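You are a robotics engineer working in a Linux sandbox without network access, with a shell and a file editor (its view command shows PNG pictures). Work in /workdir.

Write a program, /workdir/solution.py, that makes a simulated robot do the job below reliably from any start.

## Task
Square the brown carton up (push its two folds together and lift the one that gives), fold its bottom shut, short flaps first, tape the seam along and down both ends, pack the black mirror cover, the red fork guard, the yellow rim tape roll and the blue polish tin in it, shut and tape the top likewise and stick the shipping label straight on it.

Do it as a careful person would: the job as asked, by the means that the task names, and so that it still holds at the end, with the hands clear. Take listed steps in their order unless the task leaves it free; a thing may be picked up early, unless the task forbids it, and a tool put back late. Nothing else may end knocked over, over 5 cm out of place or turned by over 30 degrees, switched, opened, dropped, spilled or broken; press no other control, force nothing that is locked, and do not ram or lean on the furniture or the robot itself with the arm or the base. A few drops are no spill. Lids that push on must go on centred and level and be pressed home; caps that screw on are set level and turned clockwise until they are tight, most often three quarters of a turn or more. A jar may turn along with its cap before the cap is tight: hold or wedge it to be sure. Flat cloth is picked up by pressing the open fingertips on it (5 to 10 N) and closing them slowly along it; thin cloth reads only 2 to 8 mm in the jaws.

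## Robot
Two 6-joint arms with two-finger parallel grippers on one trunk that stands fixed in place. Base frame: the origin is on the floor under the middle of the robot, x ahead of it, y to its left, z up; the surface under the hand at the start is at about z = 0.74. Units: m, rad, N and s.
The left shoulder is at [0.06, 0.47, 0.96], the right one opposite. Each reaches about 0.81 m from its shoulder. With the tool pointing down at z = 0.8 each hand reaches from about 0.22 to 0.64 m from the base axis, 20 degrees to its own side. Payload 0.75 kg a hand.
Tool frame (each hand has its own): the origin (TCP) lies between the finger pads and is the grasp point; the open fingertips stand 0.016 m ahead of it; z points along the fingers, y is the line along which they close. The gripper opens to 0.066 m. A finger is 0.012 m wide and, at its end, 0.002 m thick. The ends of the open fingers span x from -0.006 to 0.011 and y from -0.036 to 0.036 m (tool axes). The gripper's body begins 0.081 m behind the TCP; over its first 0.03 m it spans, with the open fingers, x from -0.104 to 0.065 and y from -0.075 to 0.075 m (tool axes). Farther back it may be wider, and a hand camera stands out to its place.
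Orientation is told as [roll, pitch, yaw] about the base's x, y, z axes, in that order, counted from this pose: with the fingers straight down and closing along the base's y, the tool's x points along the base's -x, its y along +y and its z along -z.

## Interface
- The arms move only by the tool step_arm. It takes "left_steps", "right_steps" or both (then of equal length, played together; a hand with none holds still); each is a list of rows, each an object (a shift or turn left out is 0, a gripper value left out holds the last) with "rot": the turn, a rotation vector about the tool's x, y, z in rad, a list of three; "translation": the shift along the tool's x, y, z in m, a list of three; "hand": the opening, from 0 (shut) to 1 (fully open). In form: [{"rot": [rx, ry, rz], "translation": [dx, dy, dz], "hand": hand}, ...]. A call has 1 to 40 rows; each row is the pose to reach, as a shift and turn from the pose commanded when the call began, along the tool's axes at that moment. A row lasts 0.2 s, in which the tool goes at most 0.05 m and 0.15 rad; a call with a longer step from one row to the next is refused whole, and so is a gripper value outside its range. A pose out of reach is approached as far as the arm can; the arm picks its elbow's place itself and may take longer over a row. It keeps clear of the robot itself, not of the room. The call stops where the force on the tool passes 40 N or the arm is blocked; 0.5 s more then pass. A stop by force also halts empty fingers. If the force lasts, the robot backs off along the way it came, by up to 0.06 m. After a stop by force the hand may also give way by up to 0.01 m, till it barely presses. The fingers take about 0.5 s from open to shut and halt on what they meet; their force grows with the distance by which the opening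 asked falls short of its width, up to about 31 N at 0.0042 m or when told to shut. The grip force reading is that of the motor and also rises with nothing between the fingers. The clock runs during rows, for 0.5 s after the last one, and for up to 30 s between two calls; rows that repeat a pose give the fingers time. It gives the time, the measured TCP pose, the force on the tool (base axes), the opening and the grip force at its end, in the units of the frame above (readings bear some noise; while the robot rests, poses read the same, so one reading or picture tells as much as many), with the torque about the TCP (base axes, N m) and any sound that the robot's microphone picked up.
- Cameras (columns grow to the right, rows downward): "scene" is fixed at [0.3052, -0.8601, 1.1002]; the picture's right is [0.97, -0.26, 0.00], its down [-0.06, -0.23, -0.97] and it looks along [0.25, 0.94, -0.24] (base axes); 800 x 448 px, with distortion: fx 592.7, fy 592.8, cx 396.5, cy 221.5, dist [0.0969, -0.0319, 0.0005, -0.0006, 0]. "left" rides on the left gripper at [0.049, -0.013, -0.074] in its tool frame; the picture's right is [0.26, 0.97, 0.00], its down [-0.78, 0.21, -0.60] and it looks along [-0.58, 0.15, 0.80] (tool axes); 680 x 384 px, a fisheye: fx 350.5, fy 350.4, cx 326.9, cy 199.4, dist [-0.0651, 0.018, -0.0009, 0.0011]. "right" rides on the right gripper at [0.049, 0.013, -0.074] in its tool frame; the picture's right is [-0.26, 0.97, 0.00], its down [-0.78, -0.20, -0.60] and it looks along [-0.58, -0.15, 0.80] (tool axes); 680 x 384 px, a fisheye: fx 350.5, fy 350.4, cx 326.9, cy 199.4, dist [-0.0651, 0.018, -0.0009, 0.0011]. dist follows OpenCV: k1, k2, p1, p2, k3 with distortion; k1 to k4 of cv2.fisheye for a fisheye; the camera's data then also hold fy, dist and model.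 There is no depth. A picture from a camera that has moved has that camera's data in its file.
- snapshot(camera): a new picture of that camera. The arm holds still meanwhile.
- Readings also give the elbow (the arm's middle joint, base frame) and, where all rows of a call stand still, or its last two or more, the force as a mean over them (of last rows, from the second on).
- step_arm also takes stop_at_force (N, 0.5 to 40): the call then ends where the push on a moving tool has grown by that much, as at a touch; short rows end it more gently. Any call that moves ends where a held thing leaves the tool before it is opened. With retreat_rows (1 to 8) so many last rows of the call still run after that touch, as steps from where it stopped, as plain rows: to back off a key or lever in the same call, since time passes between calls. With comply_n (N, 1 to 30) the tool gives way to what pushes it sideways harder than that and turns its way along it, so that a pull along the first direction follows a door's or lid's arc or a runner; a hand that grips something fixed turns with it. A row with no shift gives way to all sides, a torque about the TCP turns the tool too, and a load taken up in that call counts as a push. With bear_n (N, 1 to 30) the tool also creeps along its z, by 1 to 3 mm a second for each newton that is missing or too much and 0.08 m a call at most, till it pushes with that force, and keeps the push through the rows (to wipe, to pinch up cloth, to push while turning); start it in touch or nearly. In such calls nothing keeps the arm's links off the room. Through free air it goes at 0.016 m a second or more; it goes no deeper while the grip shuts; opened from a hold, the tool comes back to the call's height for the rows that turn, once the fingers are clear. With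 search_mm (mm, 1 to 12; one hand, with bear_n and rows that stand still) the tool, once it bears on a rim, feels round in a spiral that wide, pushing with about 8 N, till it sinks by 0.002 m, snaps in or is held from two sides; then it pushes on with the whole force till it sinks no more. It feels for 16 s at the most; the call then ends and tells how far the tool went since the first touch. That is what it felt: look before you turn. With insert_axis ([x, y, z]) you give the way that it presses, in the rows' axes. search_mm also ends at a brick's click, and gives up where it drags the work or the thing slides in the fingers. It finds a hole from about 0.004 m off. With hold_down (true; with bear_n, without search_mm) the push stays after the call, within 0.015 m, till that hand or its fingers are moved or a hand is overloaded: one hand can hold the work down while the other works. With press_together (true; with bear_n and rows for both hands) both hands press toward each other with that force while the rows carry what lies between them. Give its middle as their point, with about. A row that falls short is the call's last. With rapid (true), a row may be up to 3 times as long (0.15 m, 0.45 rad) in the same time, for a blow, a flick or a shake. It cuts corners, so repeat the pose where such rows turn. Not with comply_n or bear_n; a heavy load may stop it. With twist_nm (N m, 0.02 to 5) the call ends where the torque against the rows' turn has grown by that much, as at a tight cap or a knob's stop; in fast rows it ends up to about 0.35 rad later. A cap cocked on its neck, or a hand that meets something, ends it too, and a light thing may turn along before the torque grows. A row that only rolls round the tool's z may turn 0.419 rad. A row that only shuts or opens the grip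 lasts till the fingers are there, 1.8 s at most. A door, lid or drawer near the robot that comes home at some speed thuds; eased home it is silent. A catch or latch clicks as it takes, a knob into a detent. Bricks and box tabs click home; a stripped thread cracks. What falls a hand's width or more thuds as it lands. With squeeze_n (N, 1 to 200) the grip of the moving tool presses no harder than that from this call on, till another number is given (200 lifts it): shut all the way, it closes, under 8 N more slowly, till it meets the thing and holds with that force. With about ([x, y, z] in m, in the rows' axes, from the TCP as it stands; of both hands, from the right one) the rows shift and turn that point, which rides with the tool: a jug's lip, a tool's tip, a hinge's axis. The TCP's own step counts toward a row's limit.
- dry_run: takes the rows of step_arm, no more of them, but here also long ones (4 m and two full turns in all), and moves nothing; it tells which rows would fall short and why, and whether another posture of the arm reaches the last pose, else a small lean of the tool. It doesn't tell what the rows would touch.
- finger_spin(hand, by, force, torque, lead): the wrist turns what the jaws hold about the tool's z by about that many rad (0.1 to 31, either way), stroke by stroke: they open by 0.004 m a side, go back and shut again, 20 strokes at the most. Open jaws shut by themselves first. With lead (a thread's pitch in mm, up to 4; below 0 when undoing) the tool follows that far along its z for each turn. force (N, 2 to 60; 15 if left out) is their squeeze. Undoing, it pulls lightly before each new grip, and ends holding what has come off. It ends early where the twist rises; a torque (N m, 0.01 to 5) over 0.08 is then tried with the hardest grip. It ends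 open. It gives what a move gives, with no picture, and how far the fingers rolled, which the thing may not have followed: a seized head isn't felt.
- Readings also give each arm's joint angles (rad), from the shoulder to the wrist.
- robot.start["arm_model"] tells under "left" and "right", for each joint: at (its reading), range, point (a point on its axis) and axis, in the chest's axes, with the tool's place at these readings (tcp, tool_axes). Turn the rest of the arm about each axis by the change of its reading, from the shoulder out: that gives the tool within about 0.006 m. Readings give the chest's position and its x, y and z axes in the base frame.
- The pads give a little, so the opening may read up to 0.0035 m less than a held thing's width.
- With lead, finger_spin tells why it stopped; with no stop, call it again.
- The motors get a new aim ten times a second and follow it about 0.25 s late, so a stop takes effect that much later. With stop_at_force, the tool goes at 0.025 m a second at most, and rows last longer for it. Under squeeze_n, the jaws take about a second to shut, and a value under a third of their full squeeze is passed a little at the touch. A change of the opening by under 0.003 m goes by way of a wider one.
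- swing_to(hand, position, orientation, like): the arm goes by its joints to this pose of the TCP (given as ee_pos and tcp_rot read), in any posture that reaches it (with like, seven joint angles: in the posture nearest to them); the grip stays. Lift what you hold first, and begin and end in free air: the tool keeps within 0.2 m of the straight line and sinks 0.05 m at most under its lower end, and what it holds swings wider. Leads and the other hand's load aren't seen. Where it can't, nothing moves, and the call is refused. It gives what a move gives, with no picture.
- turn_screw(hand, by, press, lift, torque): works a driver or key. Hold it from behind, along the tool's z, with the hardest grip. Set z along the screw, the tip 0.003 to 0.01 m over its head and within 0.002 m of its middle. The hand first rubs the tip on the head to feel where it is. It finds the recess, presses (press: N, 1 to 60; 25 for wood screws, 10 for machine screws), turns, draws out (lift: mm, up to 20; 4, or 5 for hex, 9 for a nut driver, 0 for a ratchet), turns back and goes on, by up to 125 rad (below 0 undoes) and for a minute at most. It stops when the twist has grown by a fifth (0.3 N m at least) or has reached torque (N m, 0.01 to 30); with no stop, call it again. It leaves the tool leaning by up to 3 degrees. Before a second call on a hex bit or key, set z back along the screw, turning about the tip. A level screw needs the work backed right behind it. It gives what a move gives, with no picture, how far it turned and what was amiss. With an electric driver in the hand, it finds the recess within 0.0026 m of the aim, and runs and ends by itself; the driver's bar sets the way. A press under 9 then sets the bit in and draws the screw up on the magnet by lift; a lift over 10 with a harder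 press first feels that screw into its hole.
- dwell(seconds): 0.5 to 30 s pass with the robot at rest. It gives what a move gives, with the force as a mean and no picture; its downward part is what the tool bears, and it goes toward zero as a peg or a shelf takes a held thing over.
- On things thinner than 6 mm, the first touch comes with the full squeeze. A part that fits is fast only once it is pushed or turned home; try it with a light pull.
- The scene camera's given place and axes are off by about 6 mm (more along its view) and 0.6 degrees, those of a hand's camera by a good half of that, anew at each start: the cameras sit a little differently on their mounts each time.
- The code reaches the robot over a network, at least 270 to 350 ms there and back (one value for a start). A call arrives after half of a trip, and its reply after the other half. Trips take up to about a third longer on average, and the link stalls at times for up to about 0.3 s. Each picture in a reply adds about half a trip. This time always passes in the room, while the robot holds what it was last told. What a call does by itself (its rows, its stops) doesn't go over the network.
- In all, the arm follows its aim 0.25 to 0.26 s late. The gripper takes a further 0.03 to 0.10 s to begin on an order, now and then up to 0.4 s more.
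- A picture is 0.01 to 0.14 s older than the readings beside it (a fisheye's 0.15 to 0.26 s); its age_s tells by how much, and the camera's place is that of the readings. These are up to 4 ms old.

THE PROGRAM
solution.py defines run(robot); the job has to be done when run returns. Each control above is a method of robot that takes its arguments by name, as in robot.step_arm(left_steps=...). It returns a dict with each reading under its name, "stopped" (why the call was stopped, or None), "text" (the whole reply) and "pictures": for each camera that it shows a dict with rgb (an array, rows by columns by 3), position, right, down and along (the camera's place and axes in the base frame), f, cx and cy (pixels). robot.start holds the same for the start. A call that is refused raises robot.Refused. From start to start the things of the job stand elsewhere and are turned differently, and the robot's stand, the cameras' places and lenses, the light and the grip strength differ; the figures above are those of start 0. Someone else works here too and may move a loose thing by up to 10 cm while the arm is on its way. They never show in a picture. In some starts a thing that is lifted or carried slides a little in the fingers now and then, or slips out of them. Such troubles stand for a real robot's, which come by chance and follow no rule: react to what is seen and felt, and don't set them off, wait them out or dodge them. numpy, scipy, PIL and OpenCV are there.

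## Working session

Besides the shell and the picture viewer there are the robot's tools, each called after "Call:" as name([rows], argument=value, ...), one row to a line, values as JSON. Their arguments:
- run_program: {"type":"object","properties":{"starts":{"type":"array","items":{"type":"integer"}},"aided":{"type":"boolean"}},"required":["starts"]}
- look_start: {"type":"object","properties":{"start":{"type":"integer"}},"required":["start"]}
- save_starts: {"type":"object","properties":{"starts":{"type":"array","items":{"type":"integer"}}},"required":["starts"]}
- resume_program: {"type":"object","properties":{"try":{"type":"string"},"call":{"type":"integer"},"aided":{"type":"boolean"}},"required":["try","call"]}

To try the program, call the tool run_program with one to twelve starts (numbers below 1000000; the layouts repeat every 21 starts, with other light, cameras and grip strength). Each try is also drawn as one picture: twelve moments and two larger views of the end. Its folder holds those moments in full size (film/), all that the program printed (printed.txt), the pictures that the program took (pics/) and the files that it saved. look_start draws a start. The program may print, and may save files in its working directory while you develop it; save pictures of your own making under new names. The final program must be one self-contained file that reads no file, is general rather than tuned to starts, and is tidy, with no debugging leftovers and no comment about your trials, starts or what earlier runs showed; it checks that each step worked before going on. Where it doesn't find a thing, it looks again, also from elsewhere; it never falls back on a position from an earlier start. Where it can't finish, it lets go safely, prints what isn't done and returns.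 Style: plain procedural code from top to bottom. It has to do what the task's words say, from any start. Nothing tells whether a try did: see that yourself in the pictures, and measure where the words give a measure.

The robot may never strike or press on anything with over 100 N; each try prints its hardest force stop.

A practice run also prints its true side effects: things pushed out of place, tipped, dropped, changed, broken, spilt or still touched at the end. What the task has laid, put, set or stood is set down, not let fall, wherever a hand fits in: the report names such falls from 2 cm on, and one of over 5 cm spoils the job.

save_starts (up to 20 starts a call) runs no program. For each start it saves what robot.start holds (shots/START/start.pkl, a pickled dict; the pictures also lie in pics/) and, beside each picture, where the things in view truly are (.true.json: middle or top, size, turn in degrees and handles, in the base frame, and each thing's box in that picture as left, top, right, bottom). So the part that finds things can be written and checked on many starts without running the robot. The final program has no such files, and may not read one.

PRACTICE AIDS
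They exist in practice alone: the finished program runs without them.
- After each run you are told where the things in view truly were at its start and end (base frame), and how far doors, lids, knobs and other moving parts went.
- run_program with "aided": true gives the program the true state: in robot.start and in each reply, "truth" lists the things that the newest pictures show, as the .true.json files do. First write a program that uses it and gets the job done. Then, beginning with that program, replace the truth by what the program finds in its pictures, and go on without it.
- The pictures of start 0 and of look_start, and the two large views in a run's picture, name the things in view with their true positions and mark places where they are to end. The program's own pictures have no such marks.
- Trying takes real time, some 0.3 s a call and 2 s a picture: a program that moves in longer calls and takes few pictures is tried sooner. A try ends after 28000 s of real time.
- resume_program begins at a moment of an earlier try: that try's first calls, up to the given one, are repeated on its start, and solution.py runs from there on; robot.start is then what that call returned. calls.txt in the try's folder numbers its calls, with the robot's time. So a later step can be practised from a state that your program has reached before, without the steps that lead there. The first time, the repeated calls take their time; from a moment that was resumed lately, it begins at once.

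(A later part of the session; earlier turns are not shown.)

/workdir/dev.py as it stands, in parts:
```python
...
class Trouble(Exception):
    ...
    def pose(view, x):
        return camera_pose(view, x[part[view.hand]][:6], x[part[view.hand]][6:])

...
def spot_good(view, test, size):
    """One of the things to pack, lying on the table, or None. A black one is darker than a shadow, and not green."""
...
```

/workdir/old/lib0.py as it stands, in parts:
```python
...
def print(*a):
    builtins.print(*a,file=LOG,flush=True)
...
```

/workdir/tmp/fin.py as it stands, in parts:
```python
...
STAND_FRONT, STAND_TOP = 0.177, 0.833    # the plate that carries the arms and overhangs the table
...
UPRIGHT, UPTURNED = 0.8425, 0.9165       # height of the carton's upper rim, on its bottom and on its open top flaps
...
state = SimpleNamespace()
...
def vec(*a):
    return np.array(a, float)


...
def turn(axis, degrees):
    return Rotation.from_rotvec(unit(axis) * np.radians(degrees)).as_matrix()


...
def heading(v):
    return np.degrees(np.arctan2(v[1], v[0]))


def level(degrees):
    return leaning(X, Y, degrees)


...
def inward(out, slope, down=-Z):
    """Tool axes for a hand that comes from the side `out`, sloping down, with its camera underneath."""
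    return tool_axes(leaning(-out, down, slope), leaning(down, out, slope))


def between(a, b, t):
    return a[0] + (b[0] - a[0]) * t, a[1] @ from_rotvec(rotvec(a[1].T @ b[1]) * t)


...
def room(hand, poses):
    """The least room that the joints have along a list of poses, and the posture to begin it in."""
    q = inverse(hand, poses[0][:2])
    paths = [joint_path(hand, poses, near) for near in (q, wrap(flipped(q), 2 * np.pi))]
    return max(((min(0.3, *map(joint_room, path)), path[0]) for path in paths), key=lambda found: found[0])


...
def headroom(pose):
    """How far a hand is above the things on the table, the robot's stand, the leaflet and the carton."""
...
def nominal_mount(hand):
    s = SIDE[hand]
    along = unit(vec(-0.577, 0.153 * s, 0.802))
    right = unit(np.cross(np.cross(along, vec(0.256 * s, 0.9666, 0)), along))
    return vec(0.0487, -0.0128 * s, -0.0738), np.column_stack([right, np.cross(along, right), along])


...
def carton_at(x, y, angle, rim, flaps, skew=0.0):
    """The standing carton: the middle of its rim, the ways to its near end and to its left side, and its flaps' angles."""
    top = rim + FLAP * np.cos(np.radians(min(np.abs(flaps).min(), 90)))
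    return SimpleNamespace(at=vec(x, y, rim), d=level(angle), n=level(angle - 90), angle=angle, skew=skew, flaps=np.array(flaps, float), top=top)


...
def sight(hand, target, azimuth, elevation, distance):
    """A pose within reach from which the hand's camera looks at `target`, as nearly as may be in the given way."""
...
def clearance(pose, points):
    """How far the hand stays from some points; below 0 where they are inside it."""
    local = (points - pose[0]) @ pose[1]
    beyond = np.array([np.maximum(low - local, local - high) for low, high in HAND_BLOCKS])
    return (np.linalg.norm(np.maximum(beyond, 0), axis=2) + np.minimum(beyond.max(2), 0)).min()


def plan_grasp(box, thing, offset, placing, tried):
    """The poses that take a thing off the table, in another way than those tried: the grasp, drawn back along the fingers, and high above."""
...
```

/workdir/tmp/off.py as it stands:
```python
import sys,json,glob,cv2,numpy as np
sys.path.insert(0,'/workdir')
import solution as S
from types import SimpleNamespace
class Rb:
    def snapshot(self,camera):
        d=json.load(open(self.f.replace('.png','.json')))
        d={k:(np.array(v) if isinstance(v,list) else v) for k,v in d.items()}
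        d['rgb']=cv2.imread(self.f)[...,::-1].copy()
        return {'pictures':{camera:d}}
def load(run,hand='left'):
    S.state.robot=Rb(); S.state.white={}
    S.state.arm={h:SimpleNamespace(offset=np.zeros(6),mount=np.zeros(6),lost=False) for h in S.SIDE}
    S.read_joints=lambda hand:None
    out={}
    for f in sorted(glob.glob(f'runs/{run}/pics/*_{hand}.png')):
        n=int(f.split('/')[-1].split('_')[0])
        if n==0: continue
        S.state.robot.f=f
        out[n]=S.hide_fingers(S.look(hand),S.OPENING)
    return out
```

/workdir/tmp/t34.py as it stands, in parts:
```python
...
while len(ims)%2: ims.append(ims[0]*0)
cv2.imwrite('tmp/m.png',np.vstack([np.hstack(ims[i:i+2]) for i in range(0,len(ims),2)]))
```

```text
truly, at the start (base frame, m): brown carton middle [0.314, 0.093, 0.742], turned -91.0 degrees; black mirror cover middle [0.287, 0.297, 0.755], turned -59.0 degrees; brown carton inside top [0.27, 0.094, 0.818], turned -91.0 degrees; red fork guard middle [0.497, 0.375, 0.753], turned 151.0 degrees; yellow rim tape roll middle [0.523, 0.058, 0.75], turned -84.0 degrees; blue polish tin middle [0.463, 0.491, 0.754], turned 11.0 degrees; shipping label middle [0.561, -0.274, 0.815], turned -100.0 degrees; brown carton back wall middle [0.312, -0.057, 0.751], turned to 178.0 degrees (shut 90.0, open 0.0); brown carton back top flap middle [0.401, -0.058, 0.751], turned to 0.0 degrees (shut 90.0, open 0.0); brown carton right wall middle [0.311, -0.087, 0.744], turned to 2.0 degrees (shut 90.0, open 0.0); brown carton back bottom flap middle [0.223, -0.055, 0.751], turned to 0.0 degrees (shut 90.0, open 0.0); brown carton right bottom flap middle [0.226, -0.086, 0.744], turned to -0.0 degrees (shut 90.0, open 0.0); brown carton front top flap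 middle [0.403, 0.092, 0.742], turned to 0.0 degrees (shut 90.0, open 0.0); brown carton left wall middle [0.315, 0.123, 0.748], turned to 2.0 degrees (shut 90.0, open 0.0); brown carton left top flap middle [0.4, 0.122, 0.748], turned to 0.0 degrees (shut 90.0, open 0.0); brown carton front bottom flap middle [0.225, 0.094, 0.742], turned to 0.0 degrees (shut 90.0, open 0.0)
truly, at the end (base frame, m): brown carton middle [0.37, 0.014, 0.792], turned -29.0 degrees; shipping label middle [0.315, -0.078, 0.845], turned -121.0 degrees; red tape gun middle [0.341, -0.3, 0.769], turned 14.0 degrees; red tail lamp middle [0.391, -0.654, 0.76], turned -90.0 degrees; red tail lens middle [0.233, -0.665, 0.752], turned -90.0 degrees; brown carton back top flap middle [0.318, -0.09, 0.843], turned to 90.3 degrees (shut 90.0, open 0.0); brown carton back wall middle [0.3, -0.123, 0.792], turned to 91.7 degrees (shut 90.0, open 0.0); red lamp lead middle [0.325, -0.708, 0.761]; brown carton right top flap middle [0.395, -0.089, 0.839], turned to 90.0 degrees (shut 90.0, open 0.0); lead board middle [0.417, -0.692, 0.749], turned -90.0 degrees; label feeder middle [0.587, -0.278, 0.777], turned -101.0 degrees; brown carton right wall middle [0.428, -0.106, 0.792], turned to 88.3 degrees (shut 90.0, open 0.0); green indicator lamp middle [0.521, -0.654, 0.76], turned -90.0 degrees; green lamp lead middle [0.454, -0.708, 0.761]; red plug middle [0.391, -0.759, 0.764], turned -90.0 degrees; brown carton back bottom flap middle [0.318, -0.09, 0.742], turned to 90.0 degrees (shut 90.0, open 0.0)
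truly, parts that move: brown carton back wall turns from 90 (shut) to 0 (open) degrees: 178 at the start, 45 to 178 on the way, 91.7 at the end; brown carton back top flap turns from 90 (shut) to 0 (open) degrees: 0 at the start, -68.8 to 90.3 on the way, 90.3 at the end; brown carton right wall turns from 90 (shut) to 0 (open) degrees: 2 at the start, 2 to 135 on the way, 88.3 at the end; brown carton back bottom flap turns from 90 (shut) to 0 (open) degrees: 0 at the start, -69.3 to 90.3 on the way, 90 at the end; brown carton right bottom flap turns from 90 (shut) to 0 (open) degrees: -0 at the start, -0 to 141.6 on the way, 89.7 at the end; brown carton front top flap turns from 90 (shut) to 0 (open) degrees: 0 at the start, -68.7 to 90.3 on the way, 90.3 at the end; brown carton left wall turns from 90 (shut) to 0 (open) degrees: 2 at the start, 2 to 135 on the way, 88.3 at the end; brown carton left top flap turns from 90 (shut) to 0 (open) degrees: 0 at the start, 0 to 140.6 on the way, 90 at the end

start 321: the program ran to its end; ended at 1047 s after 427 calls; force stops 0; side effects: none; picture: runs/087_start321/film.png
truly, at the start (base frame, m): brown carton middle [0.447, 0.105, 0.742], turned -88.0 degrees; black mirror cover middle [0.383, 0.372, 0.755], turned 114.0 degrees; brown carton inside top [0.402, 0.103, 0.818], turned -88.0 degrees; red fork guard middle [0.524, 0.421, 0.753], turned 157.0 degrees; yellow rim tape roll middle [0.654, 0.414, 0.75], turned 48.0 degrees; blue polish tin middle [0.567, 0.31, 0.754], turned 28.0 degrees; shipping label middle [0.673, -0.23, 0.815], turned -87.0 degrees; brown carton back bottom flap middle [0.363, -0.048, 0.751], turned to 0.0 degrees (shut 90.0, open 0.0); brown carton right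 bottom flap middle [0.368, -0.078, 0.744], turned to -0.0 degrees (shut 90.0, open 0.0); brown carton back wall middle [0.452, -0.045, 0.751], turned to 178.0 degrees (shut 90.0, open 0.0); brown carton right wall middle [0.453, -0.075, 0.744], turned to 2.0 degrees (shut 90.0, open 0.0); brown carton front bottom flap middle [0.358, 0.102, 0.742], turned to 0.0 degrees (shut 90.0, open 0.0); brown carton left bottom flap middle [0.361, 0.132, 0.748], turned to 0.0 degrees (shut 90.0, open 0.0); brown carton back top flap middle [0.541, -0.042, 0.751], turned to 0.0 degrees (shut 90.0, open 0.0); brown carton left wall middle [0.446, 0.135, 0.748], turned to 2.0 degrees (shut 90.0, open 0.0); brown carton right top flap middle [0.538, -0.072, 0.744], turned to -0.0 degrees (shut 90.0, open 0.0)
truly, at the end (base frame, m): brown carton middle [0.4, 0.042, 0.792], turned -24.0 degrees; shipping label middle [0.351, -0.056, 0.845], turned -115.0 degrees; red tape gun middle [0.451, -0.29, 0.769], turned -4.0 degrees; red tail lens middle [0.283, -0.665, 0.752], turned -90.0 degrees; red lamp lead middle [0.375, -0.708, 0.761]; brown carton back wall middle [0.34, -0.099, 0.792], turned to 90.9 degrees (shut 90.0, open 0.0); brown carton back top flap middle [0.356, -0.064, 0.843], turned to 90.3 degrees (shut 90.0, open 0.0); lead board middle [0.467, -0.692, 0.749], turned -90.0 degrees; orange indicator lens middle [0.283, -0.765, 0.754], turned -90.0 degrees; brown carton right top flap middle [0.433, -0.057, 0.838], turned to 91.5 degrees (shut 90.0, open 0.0)
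truly, parts that move: brown carton back bottom flap turns from 90 (shut) to 0 (open) degrees: 0 at the start, -67.9 to 90.4 on the way, 90 at the end; brown carton right bottom flap turns from 90 (shut) to 0 (open) degrees: -0 at the start, -0 to 141.2 on the way, 89.7 at the end; brown carton back wall turns from 90 (shut) to 0 (open) degrees: 178 at the start, 45 to 178 on the way, 90.9 at the end; brown carton right wall turns from 90 (shut) to 0 (open) degrees: 2 at the start, 2 to 135 on the way, 89.1 at the end; brown carton front bottom flap turns from 90 (shut) to 0 (open) degrees: 0 at the start, -67.9 to 90.4 on the way, 90 at the end; brown carton left bottom flap turns from 90 (shut) to 0 (open) degrees: 0 at the start, 0 to 150.5 on the way, 89.7 at the end; brown carton back top flap turns from 90 (shut) to 0 (open) degrees: 0 at the start, -68.7 to 90.3 on the way, 90.3 at the end; brown carton left wall turns from 90 (shut) to 0 (open) degrees: 2 at the start, 2 to 135 on the way, 89.1 at the end

start 322: the program ran to its end; ended at 1005 s after 409 calls; force stops 0; side effects: none; picture: runs/087_start322/film.png
truly, at the start (base frame, m): brown carton middle [0.384, 0.068, 0.742], turned -93.0 degrees; black mirror cover middle [0.372, 0.258, 0.755], turned -28.0 degrees; brown carton inside top [0.34, 0.07, 0.818], turned -93.0 degrees; red fork guard middle [0.601, 0.461, 0.753], turned -139.0 degrees; yellow rim tape roll middle [0.288, 0.433, 0.75], turned 161.0 degrees; blue polish tin middle [0.515, 0.294, 0.754], turned -144.0 degrees; shipping label middle [0.617, -0.238, 0.815], turned -116.0 degrees; brown carton left bottom flap middle [0.301, 0.103, 0.748], turned to 0.0 degrees (shut 90.0, open 0.0); brown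 carton left wall middle [0.386, 0.098, 0.748], turned to 2.0 degrees (shut 90.0, open 0.0); brown carton back bottom flap middle [0.287, -0.077, 0.751], turned to 0.0 degrees (shut 90.0, open 0.0); brown carton back wall middle [0.376, -0.082, 0.751], turned to 178.0 degrees (shut 90.0, open 0.0); brown carton right bottom flap middle [0.289, -0.107, 0.744], turned to -0.0 degrees (shut 90.0, open 0.0); brown carton front bottom flap middle [0.296, 0.073, 0.742], turned to 0.0 degrees (shut 90.0, open 0.0); brown carton left top flap middle [0.471, 0.093, 0.748], turned to 0.0 degrees (shut 90.0, open 0.0); brown carton right wall middle [0.374, -0.112, 0.744], turned to 2.0 degrees (shut 90.0, open 0.0); brown carton front top flap middle [0.473, 0.062, 0.742], turned to 0.0 degrees (shut 90.0, open 0.0)
truly, at the end (base frame, m): brown carton middle [0.392, 0.039, 0.792], turned -21.0 degrees; shipping label middle [0.351, -0.065, 0.845], turned -112.0 degrees; red tape gun middle [0.401, -0.337, 0.769], turned 9.0 degrees; red tail lens middle [0.283, -0.665, 0.752], turned -90.0 degrees; brown carton back wall middle [0.341, -0.106, 0.792], turned to 91.5 degrees (shut 90.0, open 0.0); red lamp lead middle [0.374, -0.708, 0.761]; brown carton back top flap middle [0.354, -0.07, 0.843], turned to 90.3 degrees (shut 90.0, open 0.0); lead board middle [0.467, -0.692, 0.749], turned -90.0 degrees; brown carton right top flap middle [0.43, -0.059, 0.839], turned to 90.1 degrees (shut 90.0, open 0.0); orange indicator lens middle [0.283, -0.765, 0.754], turned -90.0 degrees; green lamp lead middle [0.504, -0.708, 0.761]
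truly, parts that move: brown carton left bottom flap turns from 90 (shut) to 0 (open) degrees: 0 at the start, 0 to 148.4 on the way, 89.7 at the end; brown carton left wall turns from 90 (shut) to 0 (open) degrees: 2 at the start, 2 to 134.8 on the way, 88.5 at the end; brown carton back bottom flap turns from 90 (shut) to 0 (open) degrees: 0 at the start, -68.5 to 90.3 on the way, 90 at the end; brown carton back wall turns from 90 (shut) to 0 (open) degrees: 178 at the start, 45.2 to 178 on the way, 91.5 at the end; brown carton right bottom flap turns from 90 (shut) to 0 (open) degrees: -0 at the start, -0 to 141.5 on the way, 89.7 at the end; brown carton front bottom flap turns from 90 (shut) to 0 (open) degrees: 0 at the start, -68.3 to 90.3 on the way, 90 at the end; brown carton left top flap turns from 90 (shut) to 0 (open) degrees: 0 at the start, 0 to 140.6 on the way, 90 at the end; brown carton right wall turns from 90 (shut) to 0 (open) degrees: 2 at the start, 2 to 134.8 on the way, 88.5 at the end

start 328: the program ran to its end; ended at 1026 s after 402 calls; force stops 0; side effects: none; picture: runs/087_start328/film.png
truly, at the start (base frame, m): brown carton middle [0.361, 0.133, 0.742], turned -85.0 degrees; black mirror cover middle [0.515, 0.543, 0.755], turned 175.0 degrees; brown carton inside top [0.316, 0.129, 0.818], turned -85.0 degrees; red fork guard middle [0.318, 0.329, 0.753], turned -37.0 degrees; yellow rim tape roll middle [0.523, 0.417, 0.75], turned 155.0 degrees; blue polish tin middle [0.314, 0.492, 0.754], turned -142.0 degrees; shipping label middle [0.593, -0.215, 0.815], turned -70.0 degrees; brown carton back bottom flap middle [0.284, -0.024, 0.751], turned to 0.0 degrees (shut 90.0, open 0.0); brown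 carton back wall middle [0.373, -0.016, 0.751], turned to 178.0 degrees (shut 90.0, open 0.0); brown carton front bottom flap middle [0.272, 0.126, 0.742], turned to 0.0 degrees (shut 90.0, open 0.0); brown carton left bottom flap middle [0.274, 0.156, 0.748], turned to 0.0 degrees (shut 90.0, open 0.0); brown carton left wall middle [0.358, 0.163, 0.748], turned to 2.0 degrees (shut 90.0, open 0.0); brown carton back top flap middle [0.462, -0.009, 0.751], turned to 0.0 degrees (shut 90.0, open 0.0); brown carton front top flap middle [0.449, 0.14, 0.742], turned to 0.0 degrees (shut 90.0, open 0.0); brown carton left top flap middle [0.443, 0.17, 0.748], turned to 0.0 degrees (shut 90.0, open 0.0); red tape gun middle [0.349, -0.294, 0.769], turned 13.0 degrees
truly, at the end (base frame, m): brown carton middle [0.387, 0.042, 0.792], turned -21.0 degrees; shipping label middle [0.345, -0.061, 0.845], turned -112.0 degrees; red tape gun middle [0.338, -0.296, 0.769], turned 12.0 degrees; red tail lamp middle [0.391, -0.604, 0.76], turned -90.0 degrees; red tail lens middle [0.233, -0.615, 0.752], turned -90.0 degrees; red lamp lead middle [0.324, -0.658, 0.761]; lead board middle [0.417, -0.642, 0.749], turned -90.0 degrees; green lamp lead middle [0.454, -0.658, 0.761]; green indicator lamp middle [0.521, -0.604, 0.76], turned -90.0 degrees; brown carton back wall middle [0.334, -0.102, 0.792], turned to 91.6 degrees (shut 90.0, open 0.0); red plug middle [0.391, -0.709, 0.764], turned -90.0 degrees; brown carton back top flap middle [0.348, -0.067, 0.843], turned to 90.2 degrees (shut 90.0, open 0.0); orange indicator lens middle [0.233, -0.715, 0.754], turned -90.0 degrees; brown carton right top flap middle [0.424, -0.056, 0.839], turned to 90.5 degrees (shut 90.0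, open 0.0)
truly, parts that move: brown carton back bottom flap turns from 90 (shut) to 0 (open) degrees: 0 at the start, -67.7 to 90.3 on the way, 90 at the end; brown carton back wall turns from 90 (shut) to 0 (open) degrees: 178 at the start, 45.6 to 178 on the way, 91.6 at the end; brown carton front bottom flap turns from 90 (shut) to 0 (open) degrees: 0 at the start, -68.1 to 90.3 on the way, 90 at the end; brown carton left bottom flap turns from 90 (shut) to 0 (open) degrees: 0 at the start, 0 to 148.5 on the way, 89.7 at the end; brown carton left wall turns from 90 (shut) to 0 (open) degrees: 2 at the start, 2 to 134.4 on the way, 88.4 at the end; brown carton back top flap turns from 90 (shut) to 0 (open) degrees: 0 at the start, -68.4 to 90.3 on the way, 90.2 at the end; brown carton front top flap turns from 90 (shut) to 0 (open) degrees: 0 at the start, -68.2 to 90.3 on the way, 90.3 at the end; brown carton left top flap turns from 90 (shut) to 0 (open) degrees: 0 at the start, 0 to 141.1 on the way, 90 at the end

start 331: the program ran to its end; ended at 1038 s after 427 calls; force stops 0; side effects: none; picture: runs/087_start331/film.png
truly, at the start (base frame, m): brown carton middle [0.353, 0.094, 0.742], turned -95.0 degrees; black mirror cover middle [0.299, 0.36, 0.755], turned -97.0 degrees; brown carton inside top [0.308, 0.098, 0.818], turned -95.0 degrees; red fork guard middle [0.463, 0.446, 0.753], turned -76.0 degrees; yellow rim tape roll middle [0.558, 0.063, 0.75], turned -164.0 degrees; blue polish tin middle [0.559, 0.338, 0.754], turned -55.0 degrees; shipping label middle [0.598, -0.276, 0.815], turned -96.0 degrees; brown carton back bottom flap middle [0.25, -0.047, 0.751], turned to 0.0 degrees (shut 90.0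, open 0.0); brown carton back wall middle [0.339, -0.055, 0.751], turned to 178.0 degrees (shut 90.0, open 0.0); brown carton front bottom flap middle [0.264, 0.102, 0.742], turned to 0.0 degrees (shut 90.0, open 0.0); brown carton left bottom flap middle [0.271, 0.132, 0.748], turned to 0.0 degrees (shut 90.0, open 0.0); brown carton left wall middle [0.355, 0.124, 0.748], turned to 2.0 degrees (shut 90.0, open 0.0); brown carton back top flap middle [0.427, -0.064, 0.751], turned to 0.0 degrees (shut 90.0, open 0.0); brown carton front top flap middle [0.441, 0.086, 0.742], turned to 0.0 degrees (shut 90.0, open 0.0); brown carton left top flap middle [0.44, 0.116, 0.748], turned to 0.0 degrees (shut 90.0, open 0.0); red tape gun middle [0.409, -0.289, 0.769], turned 18.0 degrees
truly, at the end (base frame, m): brown carton middle [0.39, 0.038, 0.792], turned -22.0 degrees; shipping label middle [0.347, -0.065, 0.845], turned -112.0 degrees; red tape gun middle [0.406, -0.294, 0.769], turned 14.0 degrees; red tail lens middle [0.283, -0.665, 0.752], turned -90.0 degrees; red tail lamp middle [0.441, -0.654, 0.76], turned -90.0 degrees; brown carton back wall middle [0.335, -0.105, 0.792], turned to 91.4 degrees (shut 90.0, open 0.0); red lamp lead middle [0.375, -0.708, 0.761]; brown carton back top flap middle [0.349, -0.07, 0.843], turned to 90.3 degrees (shut 90.0, open 0.0); lead board middle [0.467, -0.692, 0.749], turned -90.0 degrees; brown carton right top flap middle [0.426, -0.061, 0.839], turned to 90.5 degrees (shut 90.0, open 0.0); orange indicator lens middle [0.283, -0.765, 0.754], turned -90.0 degrees
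truly, parts that move: brown carton back bottom flap turns from 90 (shut) to 0 (open) degrees: 0 at the start, -68.4 to 90.3 on the way, 90 at the end; brown carton back wall turns from 90 (shut) to 0 (open) degrees: 178 at the start, 45.4 to 178 on the way, 91.4 at the end; brown carton front bottom flap turns from 90 (shut) to 0 (open) degrees: 0 at the start, -69.2 to 90.3 on the way, 90 at the end; brown carton left bottom flap turns from 90 (shut) to 0 (open) degrees: 0 at the start, 0 to 149.6 on the way, 89.7 at the end; brown carton left wall turns from 90 (shut) to 0 (open) degrees: 2 at the start, 2 to 134.6 on the way, 88.6 at the end; brown carton back top flap turns from 90 (shut) to 0 (open) degrees: 0 at the start, -69.5 to 90.3 on the way, 90.3 at the end; brown carton front top flap turns from 90 (shut) to 0 (open) degrees: 0 at the start, -69.4 to 90.3 on the way, 90.3 at the end; brown carton left top flap turns from 90 (shut) to 0 (open) degrees: 0 at the start, 0 to 140 on the way, 90 at the end

start 332: the program ran to its end; ended at 657 s after 306 calls; force stops 0; side effects: none; picture: runs/087_start332/film.png
truly, at the start (base frame, m): brown carton middle [0.382, 0.117, 0.742], turned -75.0 degrees; black mirror cover middle [0.26, 0.344, 0.755], turned 123.0 degrees; brown carton inside top [0.339, 0.105, 0.818], turned -75.0 degrees; red fork guard middle [0.587, 0.49, 0.753], turned 174.0 degrees; yellow rim tape roll middle [0.381, 0.337, 0.75], turned -26.0 degrees; blue polish tin middle [0.569, 0.293, 0.754], turned -117.0 degrees; shipping label middle [0.537, -0.187, 0.815], turned -92.0 degrees; brown carton back bottom flap middle [0.337, -0.051, 0.751], turned to 0.0 degrees (shut 90.0, open 0.0); brown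 carton right bottom flap middle [0.349, -0.079, 0.744], turned to -0.0 degrees (shut 90.0, open 0.0); brown carton front bottom flap middle [0.297, 0.094, 0.742], turned to 0.0 degrees (shut 90.0, open 0.0); brown carton back wall middle [0.422, -0.027, 0.751], turned to 178.0 degrees (shut 90.0, open 0.0); brown carton left bottom flap middle [0.293, 0.124, 0.748], turned to 0.0 degrees (shut 90.0, open 0.0); brown carton right wall middle [0.431, -0.056, 0.744], turned to 2.0 degrees (shut 90.0, open 0.0); brown carton left wall middle [0.374, 0.146, 0.748], turned to 2.0 degrees (shut 90.0, open 0.0); brown carton left top flap middle [0.456, 0.169, 0.748], turned to 0.0 degrees (shut 90.0, open 0.0); brown carton back top flap middle [0.508, -0.004, 0.751], turned to 0.0 degrees (shut 90.0, open 0.0)
truly, at the end (base frame, m): brown carton middle [0.386, 0.051, 0.792], turned -23.0 degrees; black mirror cover middle [0.22, 0.435, 0.755], turned 122.0 degrees; brown carton inside top [0.356, -0.019, 0.748], turned -23.0 degrees; red fork guard middle [0.587, 0.49, 0.753], turned 174.0 degrees; yellow rim tape roll middle [0.381, 0.337, 0.75], turned -26.0 degrees; blue polish tin middle [0.569, 0.293, 0.754], turned -117.0 degrees; shipping label middle [0.537, -0.187, 0.815], turned -92.0 degrees; red tape gun middle [0.389, -0.314, 0.769], turned 3.0 degrees; red tail lamp middle [0.391, -0.604, 0.76], turned -90.0 degrees; red tail lens middle [0.233, -0.615, 0.752], turned -90.0 degrees; brown carton back top flap middle [0.323, -0.114, 0.873], turned to -37.2 degrees (shut 90.0, open 0.0); red lamp lead middle [0.325, -0.658, 0.761]; lead board middle [0.417, -0.642, 0.749], turned -90.0 degrees; brown carton front top flap middle [0.395, 0.073, 0.873],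 turned to -37.3 degrees (shut 90.0, open 0.0); green lamp lead middle [0.454, -0.658, 0.761]; green indicator lamp middle [0.521, -0.604, 0.76], turned -90.0 degrees
truly, parts that move: brown carton back bottom flap turns from 90 (shut) to 0 (open) degrees: 0 at the start, -68.3 to 90.3 on the way, 90 at the end; brown carton right bottom flap turns from 90 (shut) to 0 (open) degrees: -0 at the start, -0 to 141.1 on the way, 89.9 at the end; brown carton front bottom flap turns from 90 (shut) to 0 (open) degrees: 0 at the start, -68.7 to 90.3 on the way, 90.2 at the end; brown carton back wall turns from 90 (shut) to 0 (open) degrees: 178 at the start, 45.2 to 178 on the way, 92.4 at the end; brown carton left bottom flap turns from 90 (shut) to 0 (open) degrees: 0 at the start, 0 to 147.9 on the way, 89.9 at the end; brown carton right wall turns from 90 (shut) to 0 (open) degrees: 2 at the start, 2 to 134.8 on the way, 87.6 at the end; brown carton left wall turns from 90 (shut) to 0 (open) degrees: 2 at the start, 2 to 134.8 on the way, 87.6 at the end; brown carton left top flap turns from 90 (shut) to 0 (open) degrees: 0 at the start, 0 to 0 on the way, 0 at the end
Stopped: the mirror cover was not found. Not done: packing, folding the top, taping the top, labelling.
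```

```bash
cd /workdir && cat > tmp/t36.py <<'E'
from off import *
from functools import partial
V=load('087_start332')
ns=[n for n in V if n>279]
print(ns)
ims=[]
for n in ns:
    v=V[n]
    b=S.spot_good(v,S.is_black,(0.102,0.049,0.03))
    print(n,v.pose[0].round(3),b and (b.at.round(3),round(b.length,3),round(b.width,3)))
    im=np.clip(v.rgb*1.8,0,255).astype(np.uint8)[...,::-1].copy()
    h=v.tone[...,2]<-4; im[h]=(im[h]*0.6+np.array([60,0,60])).astype(np.uint8)
    cv2.putText(im,str(n),(5,20),0,0.7,(0,255,255),2); ims.append(cv2.resize(im,(476,269)))
while len(ims)%4: ims.append(ims[0]*0)
cv2.imwrite('tmp/m.png',np.vstack([np.hstack(ims[i:i+4]) for i in range(0,len(ims),4)]))
E
python3 tmp/t36.py
```

```text
[284, 287, 296, 299, 302, 305, 308, 311, 315, 318, 321, 324, 327, 330, 333, 336, 339, 343, 346]
284 [0.219 0.362 1.001] (array([0.251, 0.341, 0.755]), 0.095, 0.058)
287 [0.237 0.436 0.891] None
296 [0.215 0.37  1.   ] None
299 [0.205 0.377 1.07 ] None
302 [0.127 0.427 1.117] None
305 [0.24  0.355 1.172] None
308 [0.282 0.366 1.112] None
311 [0.435 0.444 1.111] None
315 [0.498 0.272 1.112] (array([0.233, 0.434, 0.755]), 0.106, 0.059)
318 [0.172 0.443 1.001] None
321 [0.162 0.446 1.07 ] None
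324 [0.072 0.468 1.117] None
327 [0.201 0.436 1.174] None
330 [0.296 0.509 1.112] None
333 [0.562 0.111 1.116] None
336 [0.595 0.426 1.109] None
339 [0.257 0.247 1.11 ] None
343 [0.368 0.256 1.111] None
346 [0.485 0.548 1.111] None
```

View /workdir/tmp/m.png

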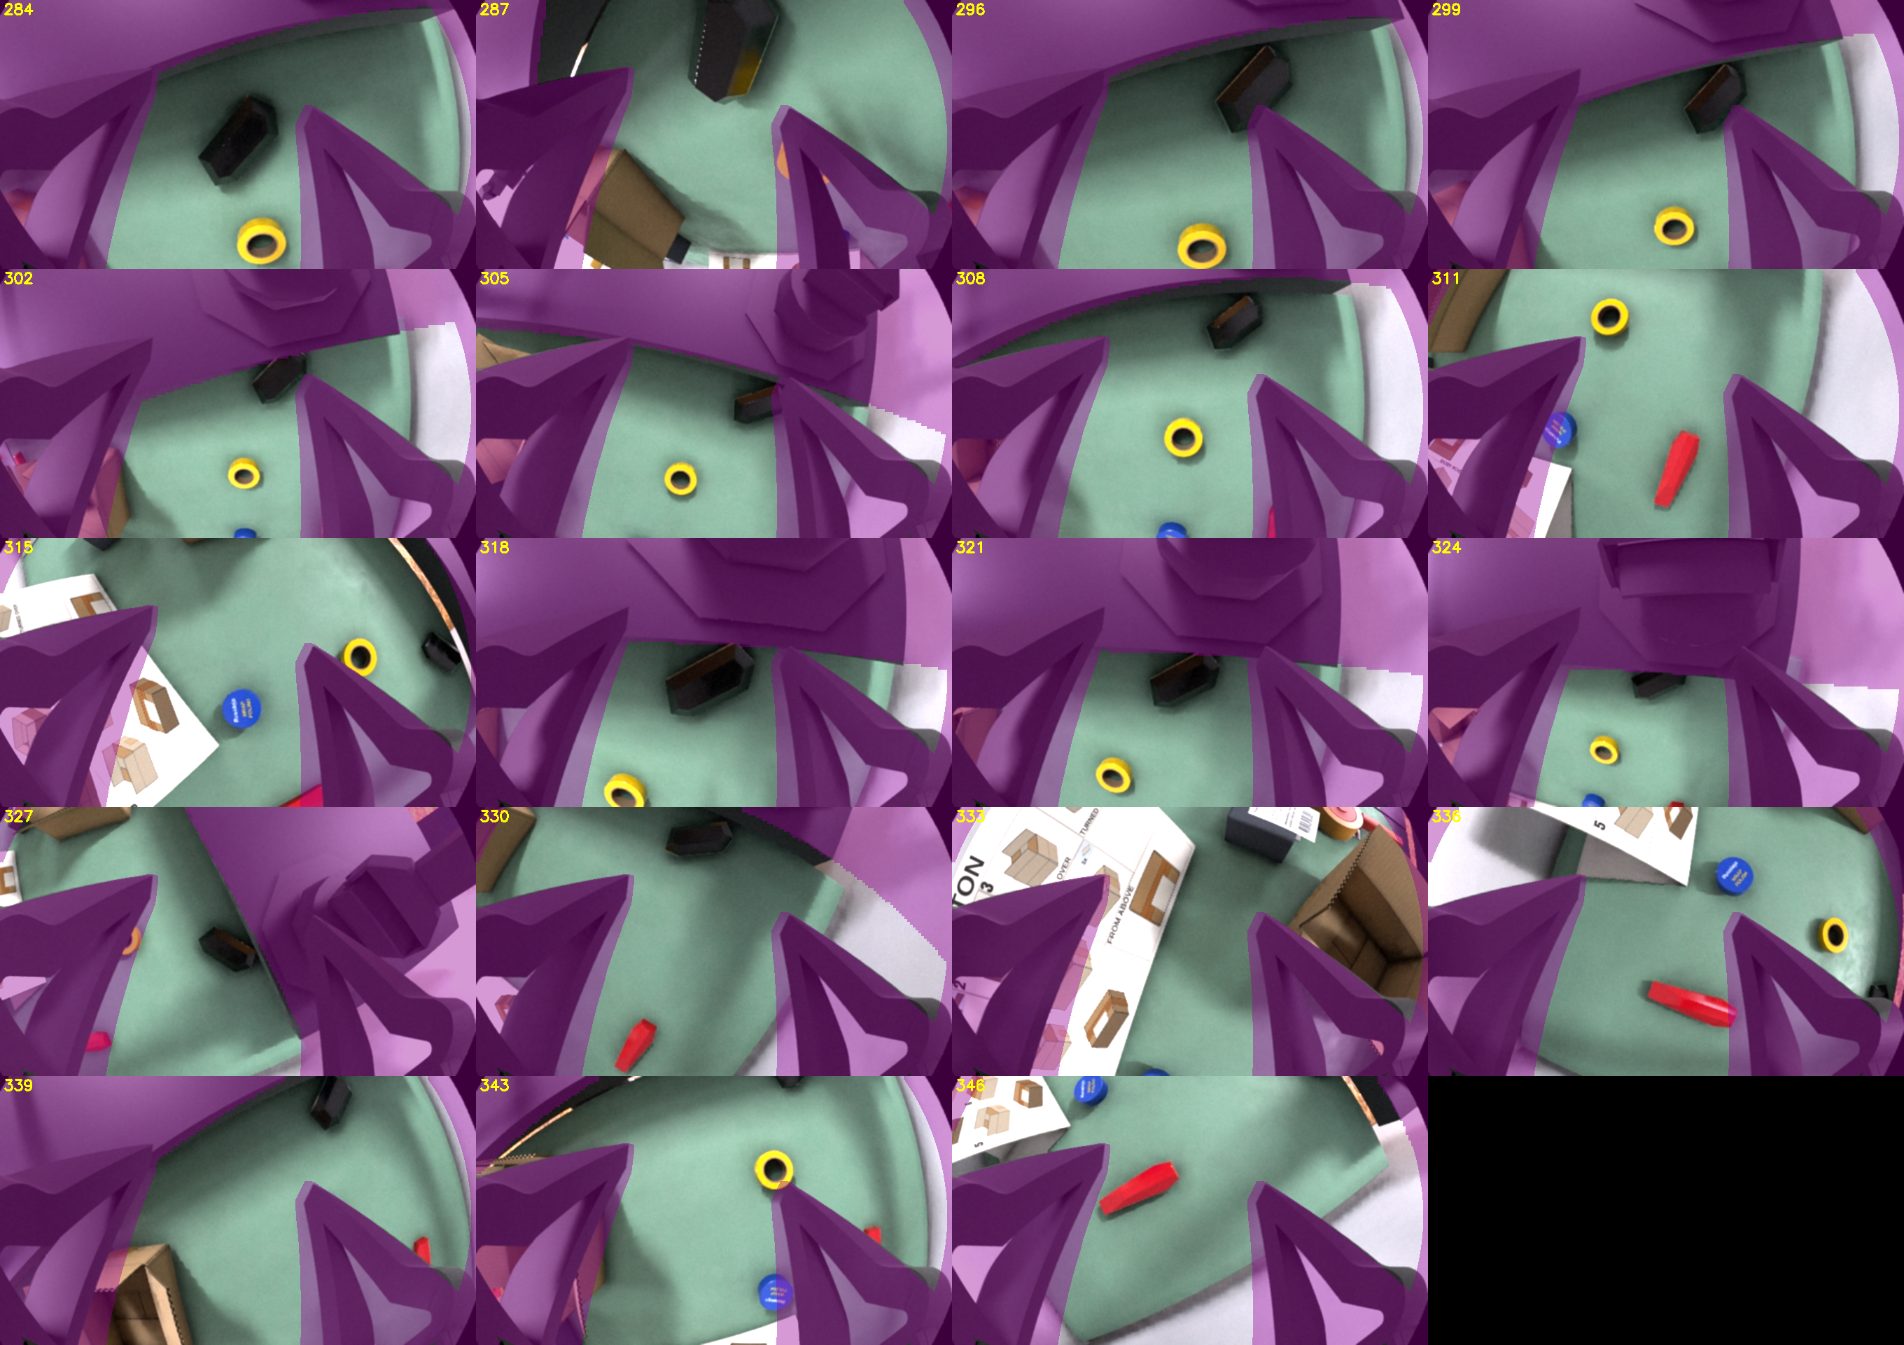

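```bash
cd /workdir && cat src/[a-y]*.py > tmp/fin.py && cat > tmp/t37.py <<'E'
from fin import *
import fin
np.set_printoptions(precision=3,suppress=True,linewidth=150)
box=state.box=carton_at(0.362,-0.02,158,UPRIGHT,[0,0,-37,-37])
for t in ((0.22,0.435),(0.24,0.42),(0.24,0.26),(0.21,0.3),(0.22,0.52)):
    for el,d in ((108,0.25),(108,0.32),(115,0.25)):
        tg=vec(*t,0.755)
        p=sight('left',tg,heading(tg-vec(0.06,0.47,0)),el,d)
        at,ax=nominal_mount('left')
        print(t,el,d,'cam',p[0]+p[1]@at,'z',p[1][:,2],'room',round(room('left',[p])[0],2),'head',round(headroom(p),3))
stand=np.concatenate([np.linspace(vec(STAND_FRONT, -0.1, z), vec(STAND_FRONT, 0.7, z), 160) for z in (STAND_TOP, STAND_TOP - 0.02)])
R = turn(box.n, 12) @ inward(box.n, 70)
inside = vec(*box.at[:2], 0.779) + 0.042 * box.d - 0.025 * box.n
placing = [(vec(*inside[:2], 0.96), R), (inside, R)]
for x in (0.2,0.22,0.24):
  for y in (0.3,0.435):
    for a in (0,30,60,90,122,150):
        th=SimpleNamespace(at=vec(x,y,0.755),along=level(a))
        P=plan_grasp(box,th,0.012,placing,[])
        c=min(clearance(between(a_,b,t),stand) for a_,b in zip(P,P[1:]) for t in (0,0.3,0.6))
        print(x,y,a,'clear',round(c,3),'room',round(room('left',P+placing)[0],2),'z',P[0][1][:,2])
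E
python3 tmp/t37.py
```

```text
(0.22, 0.435) 108 0.25 cam [0.295 0.418 0.993] z [-0.809 -0.015 -0.588] room 0.3 head 0.051
(0.22, 0.435) 108 0.32 cam [0.317 0.414 1.059] z [-0.809 -0.015 -0.588] room 0.16 head 0.117
(0.22, 0.435) 115 0.25 cam [0.323 0.412 0.982] z [-0.873 -0.001 -0.487] room 0.29 head 0.028
(0.24, 0.42) 108 0.25 cam [0.314 0.399 0.993] z [-0.808  0.03  -0.588] room 0.3 head 0.051
(0.24, 0.42) 108 0.32 cam [0.335 0.394 1.059] z [-0.808  0.03  -0.588] room 0.13 head 0.117
(0.24, 0.42) 115 0.25 cam [0.342 0.392 0.982] z [-0.872  0.048 -0.487] room 0.24 head 0.028
(0.24, 0.26) 108 0.25 cam [0.29  0.201 0.993] z [-0.68  -0.105 -0.725] room 0.3 head 0.033
(0.24, 0.26) 108 0.32 cam [0.304 0.185 1.059] z [-0.68  -0.105 -0.725] room 0.3 head 0.052
(0.24, 0.26) 115 0.25 cam [0.309 0.18  0.982] z [-0.541 -0.24  -0.806] room 0.3 head 0.012
(0.21, 0.3) 108 0.25 cam [0.261 0.242 0.993] z [-0.748  0.174 -0.64 ] room 0.3 head 0.061
(0.21, 0.3) 108 0.32 cam [0.275 0.226 1.059] z [-0.748  0.174 -0.64 ] room 0.19 head 0.099
(0.21, 0.3) 115 0.25 cam [0.28  0.221 0.982] z [-0.735 -0.05  -0.676] room 0.3 head 0.05
(0.22, 0.52) 108 0.25 cam [0.294 0.543 0.993] z [-0.695 -0.414 -0.588] room 0.3 head 0.051
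(0.22, 0.52) 108 0.32 cam [0.314 0.549 1.059] z [-0.695 -0.414 -0.588] room 0.15 head 0.117
(0.22, 0.52) 115 0.25 cam [0.321 0.552 0.982] z [-0.758 -0.433 -0.487] room 0.28 head 0.028
0.2 0.3 0 clear 0.01 room 0.25 z [-0.643  0.133 -0.754]
0.2 0.3 30 clear -0.005 room 0.25 z [-0.675 -0.116 -0.729]
0.2 0.3 60 clear -0.018 room 0.25 z [-0.422 -0.151 -0.894]
0.2 0.3 90 clear -0.022 room 0.25 z [-0.29  -0.342 -0.894]
0.2 0.3 122 clear -0.024 room 0.25 z [-0.065 -0.444 -0.894]
0.2 0.3 150 clear -0.007 room 0.13 z [-0.567  0.018 -0.824]
0.2 0.435 0 clear 0.01 room 0.14 z [-0.643  0.133 -0.754]
0.2 0.435 30 clear -0.005 room 0.25 z [-0.675 -0.116 -0.729]
0.2 0.435 60 clear -0.018 room 0.25 z [-0.422 -0.151 -0.894]
0.2 0.435 90 clear -0.022 room 0.25 z [-0.29  -0.342 -0.894]
0.2 0.435 122 clear -0.024 room 0.25 z [-0.065 -0.444 -0.894]
0.2 0.435 150 clear -0.014 room 0.1 z [-0.438  0.526 -0.729]
0.22 0.3 0 clear 0.021 room 0.16 z [-0.5    0.    -0.866]
0.22 0.3 30 clear 0.009 room 0.25 z [-0.675 -0.116 -0.729]
0.22 0.3 60 clear -0.005 room 0.25 z [-0.526 -0.438 -0.729]
0.22 0.3 90 clear -0.014 room 0.25 z [-0.29  -0.342 -0.894]
0.22 0.3 122 clear -0.018 room 0.25 z [-0.065 -0.444 -0.894]
0.22 0.3 150 clear 0.004 room 0.12 z [-0.567  0.018 -0.824]
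0.22 0.435 0 clear 0.021 room 0.17 z [-0.5    0.15  -0.853]
0.22 0.435 30 clear 0.009 room 0.25 z [-0.675 -0.116 -0.729]
0.22 0.435 60 clear -0.006 room 0.25 z [-0.482 -0.299 -0.824]
0.22 0.435 90 clear -0.014 room 0.25 z [-0.29  -0.342 -0.894]
0.22 0.435 122 clear -0.019 room 0.25 z [-0.065 -0.444 -0.894]
0.22 0.435 150 clear -0.001 room 0.06 z [-0.438  0.526 -0.729]
0.24 0.3 0 clear 0.032 room 0.24 z [-0.342  0.    -0.94 ]
0.24 0.3 30 clear 0.014 room 0.21 z [-0.557 -0.321 -0.766]
0.24 0.3 60 clear 0.008 room 0.25 z [-0.482 -0.299 -0.824]
0.24 0.3 90 clear 0.003 room 0.25 z [-0.29  -0.342 -0.894]
0.24 0.3 122 clear -0.005 room 0.25 z [-0.065 -0.444 -0.894]
0.24 0.3 150 clear 0.013 room 0.14 z [-0.49   0.437 -0.754]
0.24 0.435 0 clear 0.032 room 0.2 z [-0.342  0.163 -0.925]
0.24 0.435 30 clear 0.019 room 0.25 z [-0.623 -0.206 -0.754]
0.24 0.435 60 clear 0.008 room 0.25 z [-0.482 -0.299 -0.824]
0.24 0.435 90 clear 0.002 room 0.25 z [-0.29  -0.342 -0.894]
0.24 0.435 122 clear -0.005 room 0.25 z [-0.065 -0.444 -0.894]
0.24 0.435 150 clear 0.016 room 0.03 z [-0.438  0.526 -0.729]
```

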